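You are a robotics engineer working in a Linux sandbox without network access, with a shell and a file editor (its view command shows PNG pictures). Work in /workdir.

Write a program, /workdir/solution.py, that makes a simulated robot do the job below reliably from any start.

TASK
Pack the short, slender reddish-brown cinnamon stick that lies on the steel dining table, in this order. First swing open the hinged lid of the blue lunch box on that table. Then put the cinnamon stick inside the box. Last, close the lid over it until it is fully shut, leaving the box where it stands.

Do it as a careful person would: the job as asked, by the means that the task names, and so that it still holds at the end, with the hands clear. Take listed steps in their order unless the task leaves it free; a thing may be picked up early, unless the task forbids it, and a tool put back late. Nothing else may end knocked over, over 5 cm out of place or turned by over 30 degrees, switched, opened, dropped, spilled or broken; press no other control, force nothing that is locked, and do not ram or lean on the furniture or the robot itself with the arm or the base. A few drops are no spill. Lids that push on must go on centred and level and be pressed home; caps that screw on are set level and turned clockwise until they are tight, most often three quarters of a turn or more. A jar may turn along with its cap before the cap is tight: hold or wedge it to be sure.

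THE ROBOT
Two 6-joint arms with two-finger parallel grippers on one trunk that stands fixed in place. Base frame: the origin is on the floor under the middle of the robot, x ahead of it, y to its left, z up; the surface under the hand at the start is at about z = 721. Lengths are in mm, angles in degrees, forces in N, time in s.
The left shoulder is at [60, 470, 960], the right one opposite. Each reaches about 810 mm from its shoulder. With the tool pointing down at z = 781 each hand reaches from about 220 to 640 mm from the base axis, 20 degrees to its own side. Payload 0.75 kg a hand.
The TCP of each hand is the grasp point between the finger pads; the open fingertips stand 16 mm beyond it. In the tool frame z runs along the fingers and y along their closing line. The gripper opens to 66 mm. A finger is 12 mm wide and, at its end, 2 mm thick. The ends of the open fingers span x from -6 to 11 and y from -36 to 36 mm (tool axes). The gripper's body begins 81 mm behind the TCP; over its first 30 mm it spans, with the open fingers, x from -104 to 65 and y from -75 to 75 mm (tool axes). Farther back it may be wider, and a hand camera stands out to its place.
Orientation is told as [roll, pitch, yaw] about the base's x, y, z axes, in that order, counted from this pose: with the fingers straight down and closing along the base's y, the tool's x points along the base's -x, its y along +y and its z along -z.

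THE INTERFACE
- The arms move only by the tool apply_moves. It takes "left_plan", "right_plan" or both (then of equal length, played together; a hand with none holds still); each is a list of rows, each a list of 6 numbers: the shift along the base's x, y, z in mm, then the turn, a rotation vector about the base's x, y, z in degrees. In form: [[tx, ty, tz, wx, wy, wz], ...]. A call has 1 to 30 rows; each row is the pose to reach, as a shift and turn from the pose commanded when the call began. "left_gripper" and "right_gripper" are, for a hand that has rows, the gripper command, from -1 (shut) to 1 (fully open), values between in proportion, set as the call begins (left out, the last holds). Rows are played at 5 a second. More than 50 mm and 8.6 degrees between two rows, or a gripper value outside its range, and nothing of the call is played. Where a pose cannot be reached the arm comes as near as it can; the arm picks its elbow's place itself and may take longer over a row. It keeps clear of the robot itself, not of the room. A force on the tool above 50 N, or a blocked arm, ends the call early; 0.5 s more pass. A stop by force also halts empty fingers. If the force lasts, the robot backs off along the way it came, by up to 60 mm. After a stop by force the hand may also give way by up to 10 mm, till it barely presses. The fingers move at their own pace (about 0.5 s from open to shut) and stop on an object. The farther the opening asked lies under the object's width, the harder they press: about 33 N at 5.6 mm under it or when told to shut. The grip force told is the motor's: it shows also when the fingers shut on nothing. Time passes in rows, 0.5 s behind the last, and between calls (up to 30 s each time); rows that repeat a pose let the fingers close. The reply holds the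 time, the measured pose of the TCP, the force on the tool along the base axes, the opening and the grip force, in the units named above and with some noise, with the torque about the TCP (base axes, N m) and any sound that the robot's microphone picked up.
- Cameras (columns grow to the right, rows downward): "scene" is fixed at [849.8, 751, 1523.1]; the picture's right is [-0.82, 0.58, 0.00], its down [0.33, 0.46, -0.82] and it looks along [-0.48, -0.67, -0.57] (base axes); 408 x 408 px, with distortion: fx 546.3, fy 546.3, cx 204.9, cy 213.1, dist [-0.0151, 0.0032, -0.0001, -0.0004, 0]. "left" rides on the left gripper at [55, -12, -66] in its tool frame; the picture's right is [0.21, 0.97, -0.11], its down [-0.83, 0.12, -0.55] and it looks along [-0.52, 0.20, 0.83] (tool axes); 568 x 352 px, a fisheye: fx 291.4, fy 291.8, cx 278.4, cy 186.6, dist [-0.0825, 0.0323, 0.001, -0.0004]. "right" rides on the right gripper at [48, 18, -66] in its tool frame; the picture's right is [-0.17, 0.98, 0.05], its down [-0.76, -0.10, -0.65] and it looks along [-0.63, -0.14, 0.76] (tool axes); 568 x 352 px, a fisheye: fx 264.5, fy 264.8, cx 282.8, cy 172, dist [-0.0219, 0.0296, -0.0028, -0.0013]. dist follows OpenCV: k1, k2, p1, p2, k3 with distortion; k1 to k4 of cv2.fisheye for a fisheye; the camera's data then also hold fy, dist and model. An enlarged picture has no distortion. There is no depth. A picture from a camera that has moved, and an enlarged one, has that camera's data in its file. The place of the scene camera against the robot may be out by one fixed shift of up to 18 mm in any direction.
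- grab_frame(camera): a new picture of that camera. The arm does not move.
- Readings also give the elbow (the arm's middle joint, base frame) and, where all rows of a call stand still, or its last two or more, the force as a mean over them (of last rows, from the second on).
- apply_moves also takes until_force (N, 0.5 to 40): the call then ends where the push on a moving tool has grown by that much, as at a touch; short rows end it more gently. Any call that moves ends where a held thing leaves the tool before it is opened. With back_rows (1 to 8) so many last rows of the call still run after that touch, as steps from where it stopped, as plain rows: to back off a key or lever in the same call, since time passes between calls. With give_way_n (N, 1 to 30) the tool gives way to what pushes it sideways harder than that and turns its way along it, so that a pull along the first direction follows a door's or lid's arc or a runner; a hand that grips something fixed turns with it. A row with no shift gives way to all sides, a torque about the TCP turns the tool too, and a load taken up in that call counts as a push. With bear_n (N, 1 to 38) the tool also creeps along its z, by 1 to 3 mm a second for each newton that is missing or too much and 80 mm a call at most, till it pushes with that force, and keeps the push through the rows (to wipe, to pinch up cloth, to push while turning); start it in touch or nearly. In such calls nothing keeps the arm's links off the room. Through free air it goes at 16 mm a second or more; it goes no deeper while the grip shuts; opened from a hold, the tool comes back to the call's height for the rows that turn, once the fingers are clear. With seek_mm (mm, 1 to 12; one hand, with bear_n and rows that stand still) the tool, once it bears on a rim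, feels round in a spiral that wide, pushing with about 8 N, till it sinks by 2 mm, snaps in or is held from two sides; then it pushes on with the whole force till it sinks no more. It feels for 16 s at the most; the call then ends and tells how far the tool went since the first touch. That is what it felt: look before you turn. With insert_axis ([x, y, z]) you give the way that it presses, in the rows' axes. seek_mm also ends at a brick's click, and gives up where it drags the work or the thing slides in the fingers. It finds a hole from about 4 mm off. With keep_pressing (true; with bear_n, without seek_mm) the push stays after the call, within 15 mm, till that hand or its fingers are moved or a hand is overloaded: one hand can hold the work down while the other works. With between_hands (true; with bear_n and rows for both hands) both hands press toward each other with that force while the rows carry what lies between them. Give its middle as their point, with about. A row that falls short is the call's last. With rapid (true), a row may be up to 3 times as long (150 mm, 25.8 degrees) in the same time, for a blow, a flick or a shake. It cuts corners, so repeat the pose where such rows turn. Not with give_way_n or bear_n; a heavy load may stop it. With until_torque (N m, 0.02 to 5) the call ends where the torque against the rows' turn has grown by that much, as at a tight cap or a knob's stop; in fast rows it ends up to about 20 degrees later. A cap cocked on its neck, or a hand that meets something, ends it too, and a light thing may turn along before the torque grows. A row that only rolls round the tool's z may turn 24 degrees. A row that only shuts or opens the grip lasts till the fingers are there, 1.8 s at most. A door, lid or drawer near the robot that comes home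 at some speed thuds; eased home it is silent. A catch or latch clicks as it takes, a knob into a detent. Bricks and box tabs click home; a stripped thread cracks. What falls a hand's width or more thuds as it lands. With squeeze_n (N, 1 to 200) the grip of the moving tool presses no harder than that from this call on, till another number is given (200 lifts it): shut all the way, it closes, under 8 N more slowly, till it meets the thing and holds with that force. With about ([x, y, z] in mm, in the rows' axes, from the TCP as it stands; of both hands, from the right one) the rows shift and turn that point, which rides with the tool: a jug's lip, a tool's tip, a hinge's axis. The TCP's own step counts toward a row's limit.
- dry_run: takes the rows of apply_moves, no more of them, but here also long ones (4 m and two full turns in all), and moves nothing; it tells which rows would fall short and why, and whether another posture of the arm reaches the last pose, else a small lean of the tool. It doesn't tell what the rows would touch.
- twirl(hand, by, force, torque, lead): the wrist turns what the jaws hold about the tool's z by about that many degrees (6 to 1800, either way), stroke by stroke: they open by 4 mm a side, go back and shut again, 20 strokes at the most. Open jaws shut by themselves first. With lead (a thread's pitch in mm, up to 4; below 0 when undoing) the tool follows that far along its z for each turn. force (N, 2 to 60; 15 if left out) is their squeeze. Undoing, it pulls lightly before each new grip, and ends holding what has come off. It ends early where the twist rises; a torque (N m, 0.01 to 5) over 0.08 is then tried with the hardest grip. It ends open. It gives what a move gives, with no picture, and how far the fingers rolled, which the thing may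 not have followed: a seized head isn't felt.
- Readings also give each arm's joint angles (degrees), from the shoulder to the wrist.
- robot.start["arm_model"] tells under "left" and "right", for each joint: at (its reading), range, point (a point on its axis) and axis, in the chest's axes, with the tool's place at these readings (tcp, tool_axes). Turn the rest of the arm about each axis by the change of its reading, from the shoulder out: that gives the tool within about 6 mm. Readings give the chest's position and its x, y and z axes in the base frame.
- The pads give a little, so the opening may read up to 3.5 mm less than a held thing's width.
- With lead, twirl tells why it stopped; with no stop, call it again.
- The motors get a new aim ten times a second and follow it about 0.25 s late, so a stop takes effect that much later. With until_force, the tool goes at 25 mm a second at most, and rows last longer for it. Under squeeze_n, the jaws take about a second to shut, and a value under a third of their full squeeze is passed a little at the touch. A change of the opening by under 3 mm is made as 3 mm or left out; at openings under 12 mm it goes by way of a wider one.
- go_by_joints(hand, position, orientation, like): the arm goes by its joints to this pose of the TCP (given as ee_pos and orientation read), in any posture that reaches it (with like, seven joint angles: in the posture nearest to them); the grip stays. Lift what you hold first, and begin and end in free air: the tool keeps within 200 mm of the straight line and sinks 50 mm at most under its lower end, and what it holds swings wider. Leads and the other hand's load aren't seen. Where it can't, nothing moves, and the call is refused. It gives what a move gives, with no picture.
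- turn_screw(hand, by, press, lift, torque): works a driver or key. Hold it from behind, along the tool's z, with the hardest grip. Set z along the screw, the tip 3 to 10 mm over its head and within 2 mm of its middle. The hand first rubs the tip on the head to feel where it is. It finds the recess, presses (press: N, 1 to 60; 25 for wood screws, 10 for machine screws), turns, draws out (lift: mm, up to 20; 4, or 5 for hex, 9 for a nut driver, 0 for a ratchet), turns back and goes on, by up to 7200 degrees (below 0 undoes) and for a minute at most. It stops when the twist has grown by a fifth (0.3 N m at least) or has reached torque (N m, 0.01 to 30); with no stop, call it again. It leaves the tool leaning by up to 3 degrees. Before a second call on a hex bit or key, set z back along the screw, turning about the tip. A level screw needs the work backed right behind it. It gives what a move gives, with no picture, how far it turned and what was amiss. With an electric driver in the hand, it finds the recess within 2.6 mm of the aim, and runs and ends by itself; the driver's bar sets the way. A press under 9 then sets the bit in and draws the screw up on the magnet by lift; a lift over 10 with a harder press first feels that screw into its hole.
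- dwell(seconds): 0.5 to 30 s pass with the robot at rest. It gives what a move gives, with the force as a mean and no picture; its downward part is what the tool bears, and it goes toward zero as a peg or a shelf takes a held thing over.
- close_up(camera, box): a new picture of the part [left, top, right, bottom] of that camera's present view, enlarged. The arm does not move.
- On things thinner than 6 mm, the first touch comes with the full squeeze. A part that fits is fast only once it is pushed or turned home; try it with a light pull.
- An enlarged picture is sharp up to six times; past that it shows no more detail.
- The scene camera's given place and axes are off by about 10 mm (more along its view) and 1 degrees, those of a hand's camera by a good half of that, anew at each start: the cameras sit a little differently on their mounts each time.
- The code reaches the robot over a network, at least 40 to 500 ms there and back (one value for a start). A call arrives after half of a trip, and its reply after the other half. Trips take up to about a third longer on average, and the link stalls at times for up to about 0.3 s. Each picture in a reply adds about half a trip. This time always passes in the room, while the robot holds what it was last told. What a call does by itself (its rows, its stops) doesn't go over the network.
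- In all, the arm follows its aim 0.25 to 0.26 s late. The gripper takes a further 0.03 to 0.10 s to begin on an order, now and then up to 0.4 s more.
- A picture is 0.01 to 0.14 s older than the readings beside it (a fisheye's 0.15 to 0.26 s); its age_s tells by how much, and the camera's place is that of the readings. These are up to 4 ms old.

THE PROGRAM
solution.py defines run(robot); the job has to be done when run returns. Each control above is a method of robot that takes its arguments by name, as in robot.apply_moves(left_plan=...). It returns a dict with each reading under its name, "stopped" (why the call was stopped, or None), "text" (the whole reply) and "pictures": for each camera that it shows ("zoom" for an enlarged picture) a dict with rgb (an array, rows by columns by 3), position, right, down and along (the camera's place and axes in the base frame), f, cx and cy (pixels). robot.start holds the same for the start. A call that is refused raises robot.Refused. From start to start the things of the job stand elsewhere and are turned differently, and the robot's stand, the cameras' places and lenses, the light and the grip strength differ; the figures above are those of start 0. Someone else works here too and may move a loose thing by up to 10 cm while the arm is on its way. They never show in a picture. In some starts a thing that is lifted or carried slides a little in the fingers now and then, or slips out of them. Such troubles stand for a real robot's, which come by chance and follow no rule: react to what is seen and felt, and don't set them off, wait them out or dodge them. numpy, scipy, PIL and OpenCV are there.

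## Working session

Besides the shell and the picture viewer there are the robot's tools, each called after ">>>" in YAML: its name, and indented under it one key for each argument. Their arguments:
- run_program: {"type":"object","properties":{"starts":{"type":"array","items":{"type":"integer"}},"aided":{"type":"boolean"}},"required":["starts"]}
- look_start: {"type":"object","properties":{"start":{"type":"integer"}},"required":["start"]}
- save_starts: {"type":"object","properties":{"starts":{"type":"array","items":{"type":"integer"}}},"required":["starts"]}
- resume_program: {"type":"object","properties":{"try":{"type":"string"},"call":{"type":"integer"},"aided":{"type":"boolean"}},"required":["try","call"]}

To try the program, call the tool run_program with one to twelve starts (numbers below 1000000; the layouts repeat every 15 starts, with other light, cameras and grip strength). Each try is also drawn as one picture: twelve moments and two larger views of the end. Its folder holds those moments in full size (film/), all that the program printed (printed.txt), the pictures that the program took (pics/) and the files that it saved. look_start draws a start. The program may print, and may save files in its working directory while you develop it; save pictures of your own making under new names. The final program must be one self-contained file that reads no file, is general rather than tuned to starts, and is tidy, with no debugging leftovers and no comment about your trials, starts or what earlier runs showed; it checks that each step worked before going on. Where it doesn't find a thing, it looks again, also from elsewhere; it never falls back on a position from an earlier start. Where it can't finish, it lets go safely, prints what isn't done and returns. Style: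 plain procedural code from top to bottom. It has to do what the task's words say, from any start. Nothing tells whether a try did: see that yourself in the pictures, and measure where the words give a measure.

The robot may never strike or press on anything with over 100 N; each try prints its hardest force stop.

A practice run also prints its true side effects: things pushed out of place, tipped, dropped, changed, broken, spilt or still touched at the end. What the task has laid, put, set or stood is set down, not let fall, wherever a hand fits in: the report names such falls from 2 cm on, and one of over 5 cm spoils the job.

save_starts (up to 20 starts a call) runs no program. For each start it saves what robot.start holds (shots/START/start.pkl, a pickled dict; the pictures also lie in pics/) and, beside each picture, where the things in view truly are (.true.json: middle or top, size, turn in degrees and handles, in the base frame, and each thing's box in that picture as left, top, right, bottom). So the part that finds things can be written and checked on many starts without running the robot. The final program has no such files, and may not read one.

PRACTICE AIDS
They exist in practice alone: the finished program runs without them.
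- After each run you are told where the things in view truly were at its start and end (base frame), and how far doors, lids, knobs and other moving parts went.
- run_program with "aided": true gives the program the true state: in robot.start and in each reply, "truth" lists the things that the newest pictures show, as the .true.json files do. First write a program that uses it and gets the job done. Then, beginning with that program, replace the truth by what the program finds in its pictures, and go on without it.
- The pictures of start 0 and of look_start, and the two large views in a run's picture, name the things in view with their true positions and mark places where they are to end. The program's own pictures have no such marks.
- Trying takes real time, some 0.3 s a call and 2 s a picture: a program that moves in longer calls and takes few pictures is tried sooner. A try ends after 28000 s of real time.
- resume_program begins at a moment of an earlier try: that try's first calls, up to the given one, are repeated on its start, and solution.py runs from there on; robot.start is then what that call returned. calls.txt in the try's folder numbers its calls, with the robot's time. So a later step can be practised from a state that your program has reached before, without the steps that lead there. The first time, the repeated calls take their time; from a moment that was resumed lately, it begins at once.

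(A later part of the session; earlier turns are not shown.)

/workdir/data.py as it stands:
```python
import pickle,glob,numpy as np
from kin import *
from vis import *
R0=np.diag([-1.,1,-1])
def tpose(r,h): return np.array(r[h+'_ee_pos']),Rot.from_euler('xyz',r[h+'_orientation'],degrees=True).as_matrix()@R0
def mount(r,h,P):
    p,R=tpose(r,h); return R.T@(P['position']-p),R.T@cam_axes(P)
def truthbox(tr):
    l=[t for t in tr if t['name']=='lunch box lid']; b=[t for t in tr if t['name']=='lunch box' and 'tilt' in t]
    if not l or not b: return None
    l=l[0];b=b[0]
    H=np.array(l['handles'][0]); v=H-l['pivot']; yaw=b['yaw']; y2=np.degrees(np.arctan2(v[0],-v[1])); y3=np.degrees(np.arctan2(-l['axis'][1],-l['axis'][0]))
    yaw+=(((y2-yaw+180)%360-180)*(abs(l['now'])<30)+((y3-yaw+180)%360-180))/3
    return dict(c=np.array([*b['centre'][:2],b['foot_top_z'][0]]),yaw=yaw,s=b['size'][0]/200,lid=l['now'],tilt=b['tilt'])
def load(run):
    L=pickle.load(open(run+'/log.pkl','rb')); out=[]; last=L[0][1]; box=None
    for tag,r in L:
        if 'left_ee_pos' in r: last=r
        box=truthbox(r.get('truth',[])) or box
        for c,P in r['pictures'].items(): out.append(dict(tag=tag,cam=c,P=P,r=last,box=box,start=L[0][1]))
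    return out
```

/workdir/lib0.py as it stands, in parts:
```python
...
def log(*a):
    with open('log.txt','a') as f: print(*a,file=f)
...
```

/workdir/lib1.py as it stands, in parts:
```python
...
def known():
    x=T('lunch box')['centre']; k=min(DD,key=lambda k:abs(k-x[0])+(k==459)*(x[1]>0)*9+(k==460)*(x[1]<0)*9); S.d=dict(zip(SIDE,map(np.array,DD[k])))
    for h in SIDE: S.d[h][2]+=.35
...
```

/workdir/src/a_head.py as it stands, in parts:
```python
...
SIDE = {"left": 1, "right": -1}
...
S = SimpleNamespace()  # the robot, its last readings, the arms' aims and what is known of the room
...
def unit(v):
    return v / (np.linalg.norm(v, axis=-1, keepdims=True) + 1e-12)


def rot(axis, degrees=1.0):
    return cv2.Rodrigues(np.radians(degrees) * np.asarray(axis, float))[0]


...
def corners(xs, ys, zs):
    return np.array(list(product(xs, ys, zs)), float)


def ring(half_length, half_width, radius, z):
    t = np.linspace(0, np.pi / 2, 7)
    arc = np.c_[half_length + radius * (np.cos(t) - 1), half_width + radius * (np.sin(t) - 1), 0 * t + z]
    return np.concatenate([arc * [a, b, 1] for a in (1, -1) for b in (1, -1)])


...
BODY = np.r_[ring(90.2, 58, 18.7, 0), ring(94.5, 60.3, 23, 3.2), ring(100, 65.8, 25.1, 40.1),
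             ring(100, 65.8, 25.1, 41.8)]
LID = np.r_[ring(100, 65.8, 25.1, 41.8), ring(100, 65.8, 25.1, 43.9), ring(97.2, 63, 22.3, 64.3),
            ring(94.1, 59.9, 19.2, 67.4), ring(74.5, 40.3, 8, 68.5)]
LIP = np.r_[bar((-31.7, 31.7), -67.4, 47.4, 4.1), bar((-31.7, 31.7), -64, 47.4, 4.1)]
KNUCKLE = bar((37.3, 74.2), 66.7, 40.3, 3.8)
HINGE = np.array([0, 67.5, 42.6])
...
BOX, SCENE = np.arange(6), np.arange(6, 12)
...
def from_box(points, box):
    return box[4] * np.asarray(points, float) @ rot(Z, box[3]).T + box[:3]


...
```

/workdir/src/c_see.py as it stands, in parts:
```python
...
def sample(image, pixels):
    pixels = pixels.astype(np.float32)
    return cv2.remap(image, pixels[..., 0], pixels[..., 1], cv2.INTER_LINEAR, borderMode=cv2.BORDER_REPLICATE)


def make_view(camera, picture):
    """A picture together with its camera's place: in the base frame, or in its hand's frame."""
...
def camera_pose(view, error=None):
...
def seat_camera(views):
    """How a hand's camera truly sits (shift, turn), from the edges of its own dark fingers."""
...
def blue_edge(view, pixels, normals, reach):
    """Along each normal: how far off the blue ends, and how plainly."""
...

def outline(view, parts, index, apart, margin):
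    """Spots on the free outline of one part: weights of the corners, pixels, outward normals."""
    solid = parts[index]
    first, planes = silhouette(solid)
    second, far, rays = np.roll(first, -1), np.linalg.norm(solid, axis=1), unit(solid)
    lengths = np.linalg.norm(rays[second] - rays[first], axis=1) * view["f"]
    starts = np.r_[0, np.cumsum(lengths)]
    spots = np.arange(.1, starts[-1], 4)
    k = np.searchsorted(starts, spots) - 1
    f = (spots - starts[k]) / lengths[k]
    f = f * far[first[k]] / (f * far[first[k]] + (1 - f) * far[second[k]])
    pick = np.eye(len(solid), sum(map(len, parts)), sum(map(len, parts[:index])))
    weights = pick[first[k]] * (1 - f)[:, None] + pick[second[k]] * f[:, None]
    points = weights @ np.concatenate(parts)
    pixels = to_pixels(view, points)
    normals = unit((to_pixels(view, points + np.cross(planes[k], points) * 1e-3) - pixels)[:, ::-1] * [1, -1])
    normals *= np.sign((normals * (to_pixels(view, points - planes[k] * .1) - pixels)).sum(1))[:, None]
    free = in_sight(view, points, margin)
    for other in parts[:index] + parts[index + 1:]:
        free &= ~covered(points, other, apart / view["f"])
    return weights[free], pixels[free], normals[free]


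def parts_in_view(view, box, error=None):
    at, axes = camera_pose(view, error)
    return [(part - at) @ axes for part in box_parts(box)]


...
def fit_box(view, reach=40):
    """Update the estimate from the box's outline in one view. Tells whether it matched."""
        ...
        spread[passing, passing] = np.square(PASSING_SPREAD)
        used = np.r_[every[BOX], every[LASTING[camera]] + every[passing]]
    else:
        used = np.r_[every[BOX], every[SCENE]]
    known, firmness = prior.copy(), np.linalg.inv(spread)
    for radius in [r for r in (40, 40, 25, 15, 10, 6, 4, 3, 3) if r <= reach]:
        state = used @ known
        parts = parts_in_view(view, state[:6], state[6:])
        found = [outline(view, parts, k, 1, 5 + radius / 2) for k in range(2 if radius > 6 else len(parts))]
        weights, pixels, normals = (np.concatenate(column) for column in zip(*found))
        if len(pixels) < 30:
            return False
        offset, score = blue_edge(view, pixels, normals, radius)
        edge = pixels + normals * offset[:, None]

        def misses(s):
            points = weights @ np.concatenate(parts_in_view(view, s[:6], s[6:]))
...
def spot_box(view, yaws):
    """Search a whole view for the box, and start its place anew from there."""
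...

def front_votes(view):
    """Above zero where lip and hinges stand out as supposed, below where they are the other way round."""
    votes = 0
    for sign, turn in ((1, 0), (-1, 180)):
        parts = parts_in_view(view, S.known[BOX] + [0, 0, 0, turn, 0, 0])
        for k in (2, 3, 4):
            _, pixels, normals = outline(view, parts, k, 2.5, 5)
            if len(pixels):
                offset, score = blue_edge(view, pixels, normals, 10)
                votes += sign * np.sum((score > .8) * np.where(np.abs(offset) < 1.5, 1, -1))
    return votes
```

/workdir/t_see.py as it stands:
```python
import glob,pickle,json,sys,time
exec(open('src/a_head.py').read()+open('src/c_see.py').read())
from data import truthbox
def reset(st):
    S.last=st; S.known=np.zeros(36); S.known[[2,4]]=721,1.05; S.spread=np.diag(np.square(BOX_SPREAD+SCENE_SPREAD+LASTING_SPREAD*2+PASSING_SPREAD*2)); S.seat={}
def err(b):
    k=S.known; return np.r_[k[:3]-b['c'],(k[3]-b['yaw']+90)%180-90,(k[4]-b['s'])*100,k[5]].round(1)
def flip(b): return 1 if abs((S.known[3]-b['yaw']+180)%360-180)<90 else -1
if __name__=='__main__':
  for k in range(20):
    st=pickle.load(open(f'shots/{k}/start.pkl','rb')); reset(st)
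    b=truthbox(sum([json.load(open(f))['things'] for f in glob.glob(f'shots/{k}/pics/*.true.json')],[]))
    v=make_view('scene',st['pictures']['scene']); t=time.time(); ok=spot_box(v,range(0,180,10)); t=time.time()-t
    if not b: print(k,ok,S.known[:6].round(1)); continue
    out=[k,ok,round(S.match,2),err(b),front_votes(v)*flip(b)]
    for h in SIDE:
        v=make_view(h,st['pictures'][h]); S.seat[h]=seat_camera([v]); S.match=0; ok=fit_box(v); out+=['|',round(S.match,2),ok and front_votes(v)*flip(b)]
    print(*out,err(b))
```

```bash
cd /workdir && python3 - <<'E'
s=open('src/c_see.py').read()
i=s.index('def front_votes')
s=s[:i]+'''def front_evidence(view):
    """Above zero where the long wall in view bears what it is supposed to: the lip and flap, or the hinges."""
    box = S.known[BOX]
    at, axes = camera_pose(view)
    if view["camera"] in SIDE and view["opening"] < 20:
        return 0.0
    side = np.sign((at - box[:3]) @ rot(Z, box[3]) @ Y)
    if side * unit(at - from_box([0, 66 * side, 42], box)) @ rot(Z, box[3]) @ Y < .3:
        return 0.0
    strengths = []
    for shapes, mirror in (((LIP, FLAP), -side), ((KNUCKLE, KNUCKLE * [-1, 1, 1]), side)):
        parts = [(from_box(shape * [1, mirror, 1], box) - at) @ axes for shape in shapes]
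        _, pixels, normals = (np.concatenate(c) for c in zip(*[outline(view, parts, k, 0, 5) for k in (0, 1)]))
        if len(pixels) < 15:
            return 0.0
        line = sample(view["smooth"], pixels[:, None] + normals[:, None] * np.arange(-3, 4)[:, None]).sum(-1)
        strengths.append(np.log(np.abs(line[:, 2:] - line[:, :-2]).max(1) + 2).mean())
    return side * (strengths[1] - strengths[0])


'''
open('src/c_see.py','w').write(s)
s=open('src/a_head.py').read()
s=s.replace("KNUCKLE = ","FLAP = np.r_[corners((-22.8, 22.8), (-63.2, -65.7), [22]), corners((-22.8, 22.8), (-65.8, -68.3), [41])]\nKNUCKLE = ")
open('src/a_head.py','w').write(s)
E
cat > t_see2.py <<'E'
from t_see import *
for k in range(20):
    st=pickle.load(open(f'shots/{k}/start.pkl','rb')); reset(st)
    b=truthbox(sum([json.load(open(f))['things'] for f in glob.glob(f'shots/{k}/pics/*.true.json')],[]))
    v=make_view('scene',st['pictures']['scene']); ok=spot_box(v,range(0,180,10))
    if b: print(k,round(front_evidence(v)*flip(b),2),end='; ')
for run in sorted(glob.glob('runs/010_*')+glob.glob('runs/011_*')):
    L=pickle.load(open(run+'/log.pkl','rb')); reset(L[0][1]); V=[]; b=None
    for tag,r in L:
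        if 'left_ee_pos' in r: S.last=r
        b=truthbox(r.get('truth',[])) or b
        for c,P in r['pictures'].items(): V.append(make_view('scene' if c=='zoom' else c,P))
    for h in SIDE: S.seat[h]=seat_camera([v for v in V if v['camera']==h][:2])
    print('\n',run,spot_box([v for v in V if v['camera']=='scene'][0],range(0,180,10)))
    for v in V[3:]:
        S.match=0; ok=fit_box(v); print(v['camera'][0],round(S.match,2),ok and round(front_evidence(v)*flip(b),2),end='; ')
    print(err(b),S.known[12:24].round(1))
E
python3 t_see2.py
```

```text
0 0.48; 1 -0.0; 2 -0.0; 3 -0.0; 4 -0.0; 5 -0.0; 6 0.75; 7 0.73; 8 0.61; 9 0.76; 10 -0.0; 11 0.0; 13 -0.0; 14 0.0; 15 1.1; 16 -0.0; 17 0.05; 18 0.43; 19 -0.0; 
 runs/010_start0 True
s 0.97 1.02; s 1.0 0.0; l 0.99 0.0; l 0.96 0.0; l 0.99 0.0; l 0.9 0.0; l 0.99 0.82; l 0.94 0.0; l 1.0 0.77; r 1.0 0.0; r 0.98 0.47; r 1.0 0.0; r 1.0 0.0; r 0.98 0.58; r 0.89 0.0; r 0.99 0.23; [ 3.   5.8  1.2 -0.2 -1.  -0. ] [ 0.7 -0.1  0.2 -3.3 -0.2 -1.7 -0.6 -0.1 -0.2  2.8 -1.1 -4.9]

 runs/010_start11 True
s 0.99 0.0; s 0 False; l 0.78 0.0; l 0.81 0.0; l 0.94 0.0; l 0.9 1.68; l 0.99 1.45; l 0.91 0.0; l 0.99 1.08; r 0.98 0.0; r 0.9 0.0; r 0.98 0.0; r 1.0 0.0; r 0.99 0.29; r 0.98 0.84; r 0.98 0.71; [ 4.1  0.5 -0.   0.4 -1.   0.2] [-1.   0.   0.2  1.1  0.1 -1.5  1.2  0.4 -0.4 -2.9 -1.5  0.4]

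 runs/010_start5 True
s 0.68 -0.0; s 0 False; l 0.85 -0.0; l 0.95 0.57; l 0.73 -0.0; l 0.88 -0.0; l 0.74 -0.0; l 0.75 -0.0; l 0.8 -0.0; r 0.98 0.61; r 0.97 0.53; r 0.99 0.4; r 0.73 -0.0; r 0.87 -0.0; r 0.91 0.03; r 0.99 0.43; [ 1.5  2.3  4.6  0.7 -1.5  0.3] [-1.2 -0.5  0.1  2.4  0.6 -0.9 -1.7 -0.9  0.9  4.6 -0.3 -4.3]

 runs/010_start8 True
s 0.99 1.62; s 0 False; l 0.81 0.0; l 0.93 0.32; l 0.83 -0.0; l 0.89 -0.0; l 0.92 0.2; l 0.93 -0.13; l 0.94 -0.18; r 0.95 -0.0; r 0.73 -0.0; r 0.93 0.49; r 0.96 0.61; r 0.91 0.78; r 0.73 -0.0; r 0.81 -0.0; [ 8.2  3.   0.4  0.4 -0.2  0.5] [-0.6  0.  -0.2 -0.9  0.4  2.1 -0.   0.2 -0.5 -0.6 -0.7 -3.1]

 runs/011_start15 True
s 0.96 1.29; s 0 False; l 0.84 -0.0; l 0.82 -0.0; l 0.77 -0.0; l 0.8 -0.0; s 0.79 -0.0; r 0.83 -0.0; r 0.83 -0.0; r 0.79 -0.0; r 0.81 -0.0; s 0.99 -0.0; [ 1.3 -1.7 -0.3 -0.2 -0.4  0.1] [-1.9 -0.3  0.3  1.4 -0.6 -7.7 -0.6 -0.7  0.1  2.1  0.4 -4.8]

 runs/011_start6 True
s 1.0 1.12; s 0 False; l 0.76 -0.0; l 0.64 -0.0; l 0.65 -0.0; l 0.67 -0.0; s 1.0 -0.0; r 0.78 -0.0; r 0.69 -0.0; r 0 False; r 0.65 -0.0; s 0.87 -0.0; [ 8.4  1.5 -2.  -1.2 -0.9 -0.1] [ 1.  -0.  -0.2 -2.6  0.3  2.  -0.7  0.5 -0.1 -1.4 -0.1  2.2]
```

```bash
cd /workdir && python3 - <<'E'
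s=open('src/c_see.py').read()
s=s.replace("outline(view, parts, k, 1, 5 + radius / 2)","outline(view, parts, k, 5 + radius / 2)").replace("def outline(view, parts, index, apart, margin)","def outline(view, parts, index, margin)").replace("outline(view, parts, k, 0, 5)","outline(view, parts, k, 5)").replace('apart / view["f"]','(1 if index > 1 else -.3) / view["f"]')
s=s.replace('''    if view["camera"] in SIDE and view["opening"] < 20:
        return 0.0
''','')
open('src/c_see.py','w').write(s)
s=open('src/a_head.py').read()
s=s.replace("ring(100, 65.8, 25.1, 41.8)]","ring(100, 65.8, 25.1, 42.5)]").replace("[ring(100, 65.8, 25.1, 41.8)","[ring(100, 65.8, 25.1, 41)")
open('src/a_head.py','w').write(s)
E
cat >> t_see.py <<'E'
def overlay(v):
    I=v['rgb'].copy(); parts=parts_in_view(v,S.known[BOX])
    for k in range(5):
        _,px,nr=outline(v,parts,k,5)
        if not len(px): continue
        o,sc=blue_edge(v,px,nr,3)
        for u,a,s in zip(px,o,sc): cv2.circle(I,tuple(np.int32(u.round())),0,(0,255,0) if abs(a)<1.5 and s>.8 else (255,0,0),-1)
    return I
E
sed -i 's/^for k in range(20):/ims=[]\nfor k in range(0):/; s/S.match=0; ok=fit_box(v);/S.match=0; ok=fit_box(v); ims.append(overlay(v));/' t_see2.py; echo "from mont import mont
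mont([ims[k] for k in (18,22,30,34,36,44,47,52,80)],3,'pics/a.png')" >> t_see2.py; python3 t_see2.py
```

```text
 runs/010_start0 True
s 0.98 1.02; s 1.0 0.0; l 0.9 0.0; l 0.98 0.0; l 0.99 0.0; l 0.92 0.0; l 0.99 0.81; l 0.88 0.0; l 1.0 0.77; r 1.0 0.0; r 0.98 0.48; r 0.99 0.0; r 0.92 0.0; r 0.99 0.59; r 0.9 0.0; r 0.98 0.21; [ 2.4  6.5  1.3 -0.2 -1.  -0.1] [ 0.8 -0.2  0.4 -3.5 -0.1 -1.5 -0.5 -0.1 -0.2  2.8 -1.1 -4.9]

 runs/010_start11 True
s 0.99 0.0; s 0 False; l 1.0 0.0; l 0.84 0.0; l 0.93 0.0; l 0.93 1.58; l 0.99 1.48; l 0.93 0.0; l 0.99 1.07; r 0.99 0.0; r 0.91 0.0; r 0.99 0.0; r 0.99 0.0; r 0.99 0.28; r 0.99 0.84; r 0.98 0.71; [ 4.9  0.9 -0.4  0.4 -0.8  0. ] [-1.   0.1  0.   0.9  0.3 -1.5  1.2  0.5 -0.5 -2.9 -1.6  0.5]

 runs/010_start5 True
s 0.63 -0.0; s 0 False; l 0.85 -0.0; l 0.95 0.58; l 0.76 -0.0; l 0.78 -0.0; l 0.75 -0.0; l 0.71 -0.0; l 0.86 -0.0; r 0.97 0.64; r 0.98 0.57; r 0.99 0.37; r 0.73 -0.0; r 0.91 -0.0; r 0.94 0.0; r 0.99 0.49; [ 1.8 -0.5  3.8  0.4 -1.1  0. ] [-1.  -0.3 -0.   2.4  0.4 -0.9 -1.9 -1.2  1.4  4.7 -0.1 -4.2]

 runs/010_start8 True
s 1.0 1.65; s 0 False; l 0.82 -0.03; l 0.95 0.33; l 0.85 -0.0; l 0.81 -0.0; l 0.92 0.21; l 0.95 -0.14; l 0.94 -0.19; r 0.91 -0.0; r 0.78 -0.0; r 0.94 0.64; r 0.95 0.63; r 0.91 0.94; r 0.83 -0.0; r 0.79 -0.0; [10.4  8.   2.9  0.2 -0.3  0.4] [-1.1 -0.6  0.7 -0.8  0.3  1.4 -0.3  0.4 -1.1  0.1 -1.1 -3.9]

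 runs/011_start15 True
s 0.97 1.29; s 0 False; l 0.56 -0.0; l 0.56 -0.0; l 0.58 -0.0; l 0.63 -0.0; s 0.86 -0.0; r 0.73 -0.0; r 0.7 -0.0; r 0.68 -0.0; r 0.72 -0.0; s 1.0 -0.0; [ 5.1  0.6  0.3 -0.1 -0.2 -0.2] [ 1.8  0.3 -0.  -4.7 -1.4 -0.2  0.9  0.1 -0.5 -0.7 -0.9 -2.5]

 runs/011_start6 True
s 1.0 1.09; s 0 False; l 0.59 -0.0; l 0.64 -0.0; l 0.58 -0.0; l 0.59 -0.0; s 1.0 -0.0; r 0.82 -0.0; r 0.8 -0.0; r 0.8 -0.0; r 0.78 -0.0; s 0.88 -0.0; [-12.2   1.1  -7.4  -0.5   1.5  -0.2] [-0.7  0.1  0.6  2.3  1.  -1.5 -0.7  0.3  0.6  1.7  1.2  1.4]
```

View /workdir/pics/a.png

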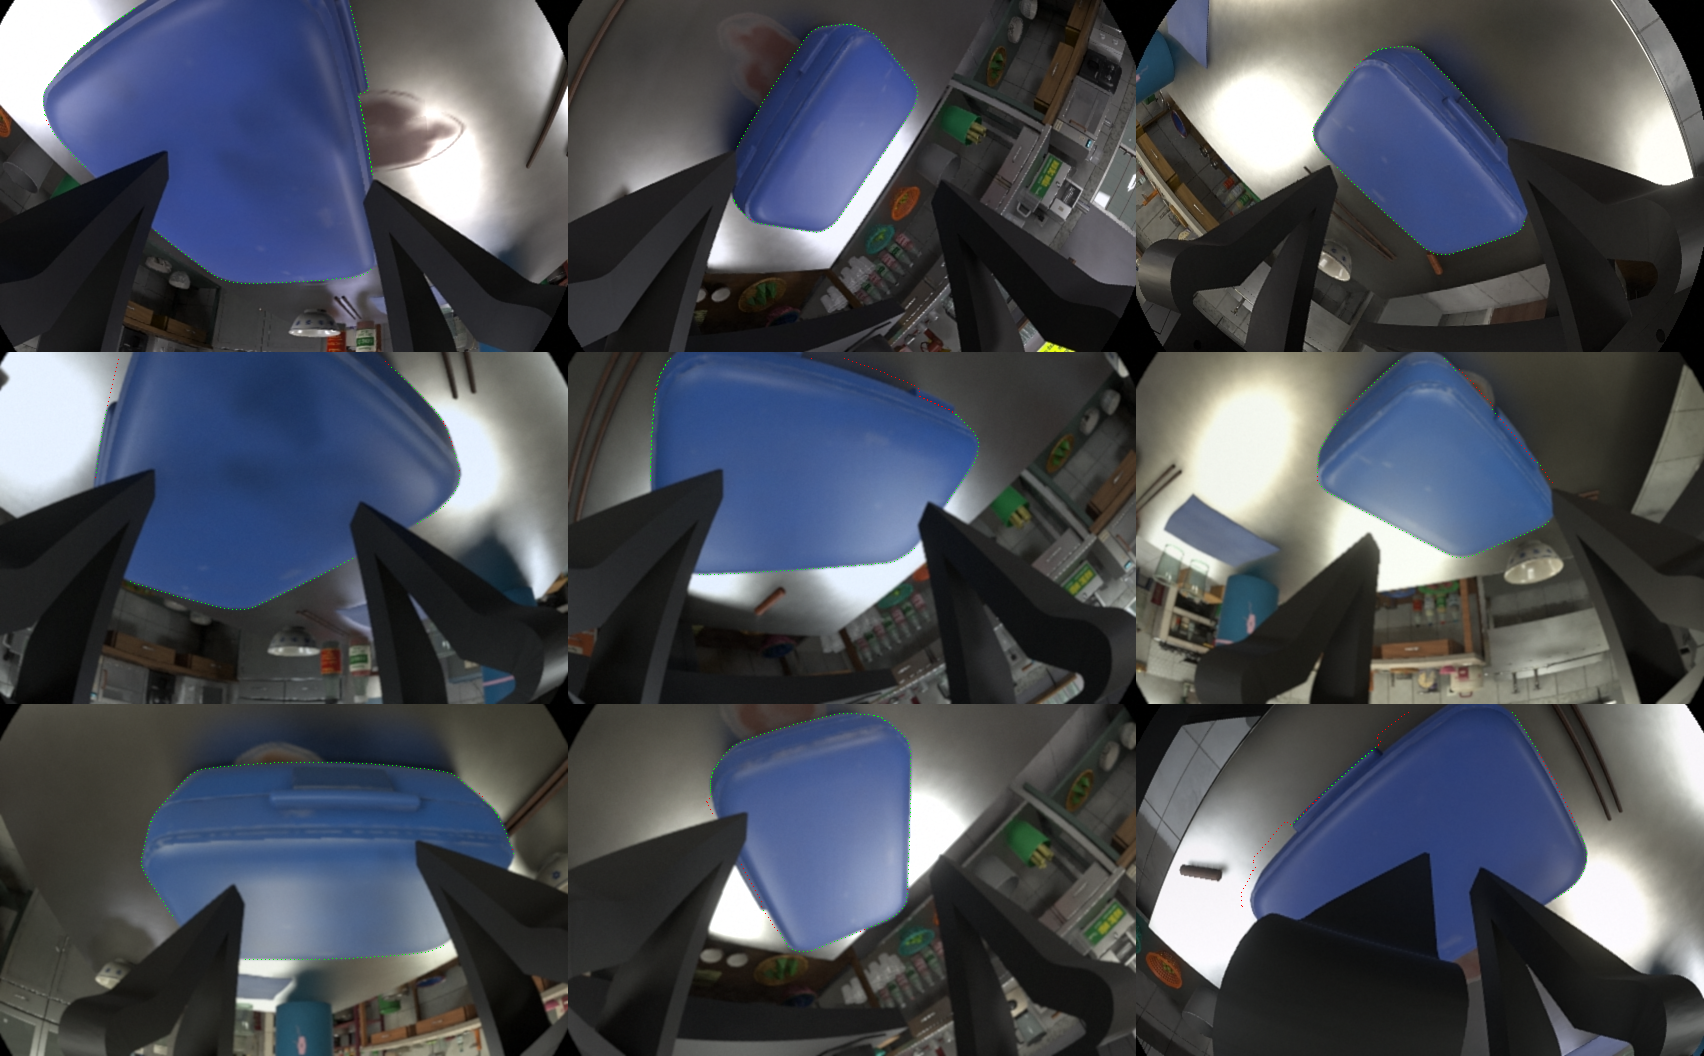

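```bash
cd /workdir && ls && cat src/a_head.py
```

```text
B.npy
G.npy
O.pkl
afit.py
bfit.py
data.py
e1.py
e10.py
e11.py
e12.py
e13.py
e14.py
e15.py
e16.py
e17.py
e18.py
e19.py
e2.py
e20.py
e21.py
e22.py
e23.py
e3.py
e4.py
e5.py
e6.py
e7.py
e8.py
e9.py
fd.pkl
ffit.py
ffit2.py
ims.pkl
kfit.py
kin.py
lib0.py
lib1.py
lib2.py
mont.py
pics
runs
shots
solution.py
src
start0
t1.py
t2.py
t_see.py
t_see2.py
vis.py
"""Open the lunch box, lay the cinnamon stick in it and press the lid shut.

The box is light and its catch is stiff. So one hand backs the box up from behind while the
other sets one fingertip on the body's rim, the other under the lid's lip, and twists. It props
the lid up, and the first hand swings it with its open fingers as a fork.
Lengths are in mm, angles in degrees, forces in N.
"""
from itertools import product
from types import SimpleNamespace

import cv2
import numpy as np
from scipy.optimize import least_squares
from scipy.spatial import ConvexHull
from scipy.spatial.distance import cdist
from scipy.spatial.transform import Rotation

X, Y, Z = np.eye(3)
SIDE = {"left": 1, "right": -1}
OTHER = {"left": "right", "right": "left"}
S = SimpleNamespace()  # the robot, its last readings, the arms' aims and what is known of the room


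# ---------------------------------------------------------------- geometry

def unit(v):
    return v / (np.linalg.norm(v, axis=-1, keepdims=True) + 1e-12)


def rot(axis, degrees=1.0):
    return cv2.Rodrigues(np.radians(degrees) * np.asarray(axis, float))[0]


def turn_between(first, second):
    return Rotation.from_matrix(second @ first.T).as_rotvec(degrees=True)


def heading(v):
    return np.degrees(np.arctan2(v[1], v[0]))


def pointing(azimuth, dip, roll=0.0):
    """Tool axes for fingers that point along an azimuth and dip below level."""
    return rot(Z, azimuth) @ rot(Y, 90 + dip) @ rot(Z, roll)


def corners(xs, ys, zs):
    return np.array(list(product(xs, ys, zs)), float)


def ring(half_length, half_width, radius, z):
    t = np.linspace(0, np.pi / 2, 7)
    arc = np.c_[half_length + radius * (np.cos(t) - 1), half_width + radius * (np.sin(t) - 1), 0 * t + z]
    return np.concatenate([arc * [a, b, 1] for a in (1, -1) for b in (1, -1)])


def bar(xs, y, z, radius):
    return np.array([[x, y + radius * np.cos(t), z + radius * np.sin(t)]
                     for x in xs for t in np.arange(10) * np.pi / 5])


def finger(side, opening):
    """Corners of one finger in the tool frame; the first four are its tip."""
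    shape = np.array([[-1.25, -1.5, 16], [8.05, -1.5, 16], [-1.25, .95, 16], [8.05, .95, 16],
                      [-11.8, 1.25, -14], [18, 1.25, -14], [-8, 13.9, -14], [13.95, 13.9, -14],
                      [-26, 5, -55], [30, 5, -50], [-20, 28, -45], [23, 28, -42],
                      [-26, 5, -80], [26, 5, -80], [26, 28, -80], [-26, 28, -80]])
    return (shape + Y * opening / 2) * [1, side, 1]


# The lunch box's proportions as convex parts, for a length of 200. Its front faces -y.
BODY = np.r_[ring(90.2, 58, 18.7, 0), ring(94.5, 60.3, 23, 3.2), ring(100, 65.8, 25.1, 40.1),
             ring(100, 65.8, 25.1, 42.5)]
LID = np.r_[ring(100, 65.8, 25.1, 41), ring(100, 65.8, 25.1, 43.9), ring(97.2, 63, 22.3, 64.3),
            ring(94.1, 59.9, 19.2, 67.4), ring(74.5, 40.3, 8, 68.5)]
LIP = np.r_[bar((-31.7, 31.7), -67.4, 47.4, 4.1), bar((-31.7, 31.7), -64, 47.4, 4.1)]
FLAP = np.r_[corners((-22.8, 22.8), (-63.2, -65.7), [22]), corners((-22.8, 22.8), (-65.8, -68.3), [41])]
KNUCKLE = bar((37.3, 74.2), 66.7, 40.3, 3.8)
HINGE = np.array([0, 67.5, 42.6])
BODY_FACES, LID_FACES = (np.unique(ConvexHull(p).equations.round(3), axis=0) for p in (BODY, LID))
LID_OPEN = 105.0

# One estimate holds the box (x, y, table height, yaw, scale, lid angle), the scene camera's
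# error, and each arm's joint errors: a lasting part, and one that changes with the posture.
BOX, SCENE = np.arange(6), np.arange(6, 12)
LASTING = {"left": np.arange(12, 18), "right": np.arange(18, 24)}
PASSING = {"left": np.arange(24, 30), "right": np.arange(30, 36)}
BOX_SPREAD = [40, 40, 8, 10, .08, .5]
SCENE_SPREAD = [9, 9, 9, .7, .7, .7]
LASTING_SPREAD = [1.2, 1.2, 1.5, 3, 2, 3]
PASSING_SPREAD = [.15, .2, .25, .5, .5, .5]


def swung(points, lid):
    return (points - HINGE) @ rot(X, -lid).T + HINGE


def from_box(points, box):
    return box[4] * np.asarray(points, float) @ rot(Z, box[3]).T + box[:3]


def box_parts(box):
    parts = BODY, swung(LID, box[5]), swung(LIP, box[5]), KNUCKLE, KNUCKLE * [-1, 1, 1]
    return [from_box(part, box) for part in parts]


def box_gap(points, box):
    """How far points of the base frame lie outside the box and its lid."""
    local = (points - box[:3]) @ rot(Z, box[3]) / box[4]
    body = (local @ BODY_FACES[:, :3].T + BODY_FACES[:, 3]).max(1)
    lid = (swung(local, -box[5]) @ LID_FACES[:, :3].T + LID_FACES[:, 3]).max(1)
    return np.minimum(body, lid) * box[4]


# ---------------------------------------------------------------- arms

UPPER_ARM, FOREARM, HAND, BEND = 305.9, 299.8, 199.85, 11.24


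def shoulder(hand):
    return np.array([60, 470 * SIDE[hand], 960.0])


def links(hand, q):
    """Elbow, wrist and tool axes for six joint angles."""
    side = SIDE[hand]
    waist = rot(Z, -side * q[0])
    elbow = shoulder(hand) + waist @ rot(Y, q[1] + BEND) @ Z * UPPER_ARM
    fore = waist @ rot(Y, q[1] + q[2])
    axes = fore @ rot(Z, -side * q[3]) @ rot(Y, q[4]) @ rot(Z, -side * q[5])
    return elbow, elbow + fore @ Z * FOREARM, axes


def forward(hand, q):
    _, wrist, axes = links(hand, q)
    return wrist + axes @ Z * HAND, axes


def inverse(hand, position, axes):
    """Joint angles for a pose, or None where it is too far away."""
    side = SIDE[hand]
    wrist = position - axes @ Z * HAND - shoulder(hand)
    far = np.linalg.norm(wrist)
    if not 100 < far < UPPER_ARM + FOREARM:
        return None
    lift = np.arccos((UPPER_ARM ** 2 + far ** 2 - FOREARM ** 2) / (2 * UPPER_ARM * far))
    fold = np.arccos((UPPER_ARM ** 2 + FOREARM ** 2 - far ** 2) / (2 * UPPER_ARM * FOREARM))
    q1 = np.degrees(np.arccos(wrist[2] / far) - lift) - BEND
    q2 = 180 - np.degrees(fold) + BEND
    m = (rot(Z, heading(wrist)) @ rot(Y, q1 + q2)).T @ axes
    return np.array([-side * heading(wrist), q1, q2, -side * heading(m[:, 2]),
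                     np.degrees(np.arccos(np.clip(m[2, 2], -1, 1))), -side * heading([-m[2, 0], m[2, 1]])])


def read_pose(hand):
    turn = Rotation.from_euler("xyz", S.last[hand + "_orientation"], degrees=True).as_matrix()
    return np.array(S.last[hand + "_ee_pos"], float), turn @ np.diag([-1.0, 1, -1])


def read_joints(hand):
    told = np.delete(S.last[hand + "_joint angles"], 2)
    finer = inverse(hand, *read_pose(hand))
    return finer if finer is not None and np.abs(finer - told).max() < 2 else told


def joint_error(hand):
    return S.known[LASTING[hand]] + S.known[PASSING[hand]]


def joints(hand):
    return read_joints(hand) + joint_error(hand)


def pose(hand):
    return forward(hand, joints(hand))
```

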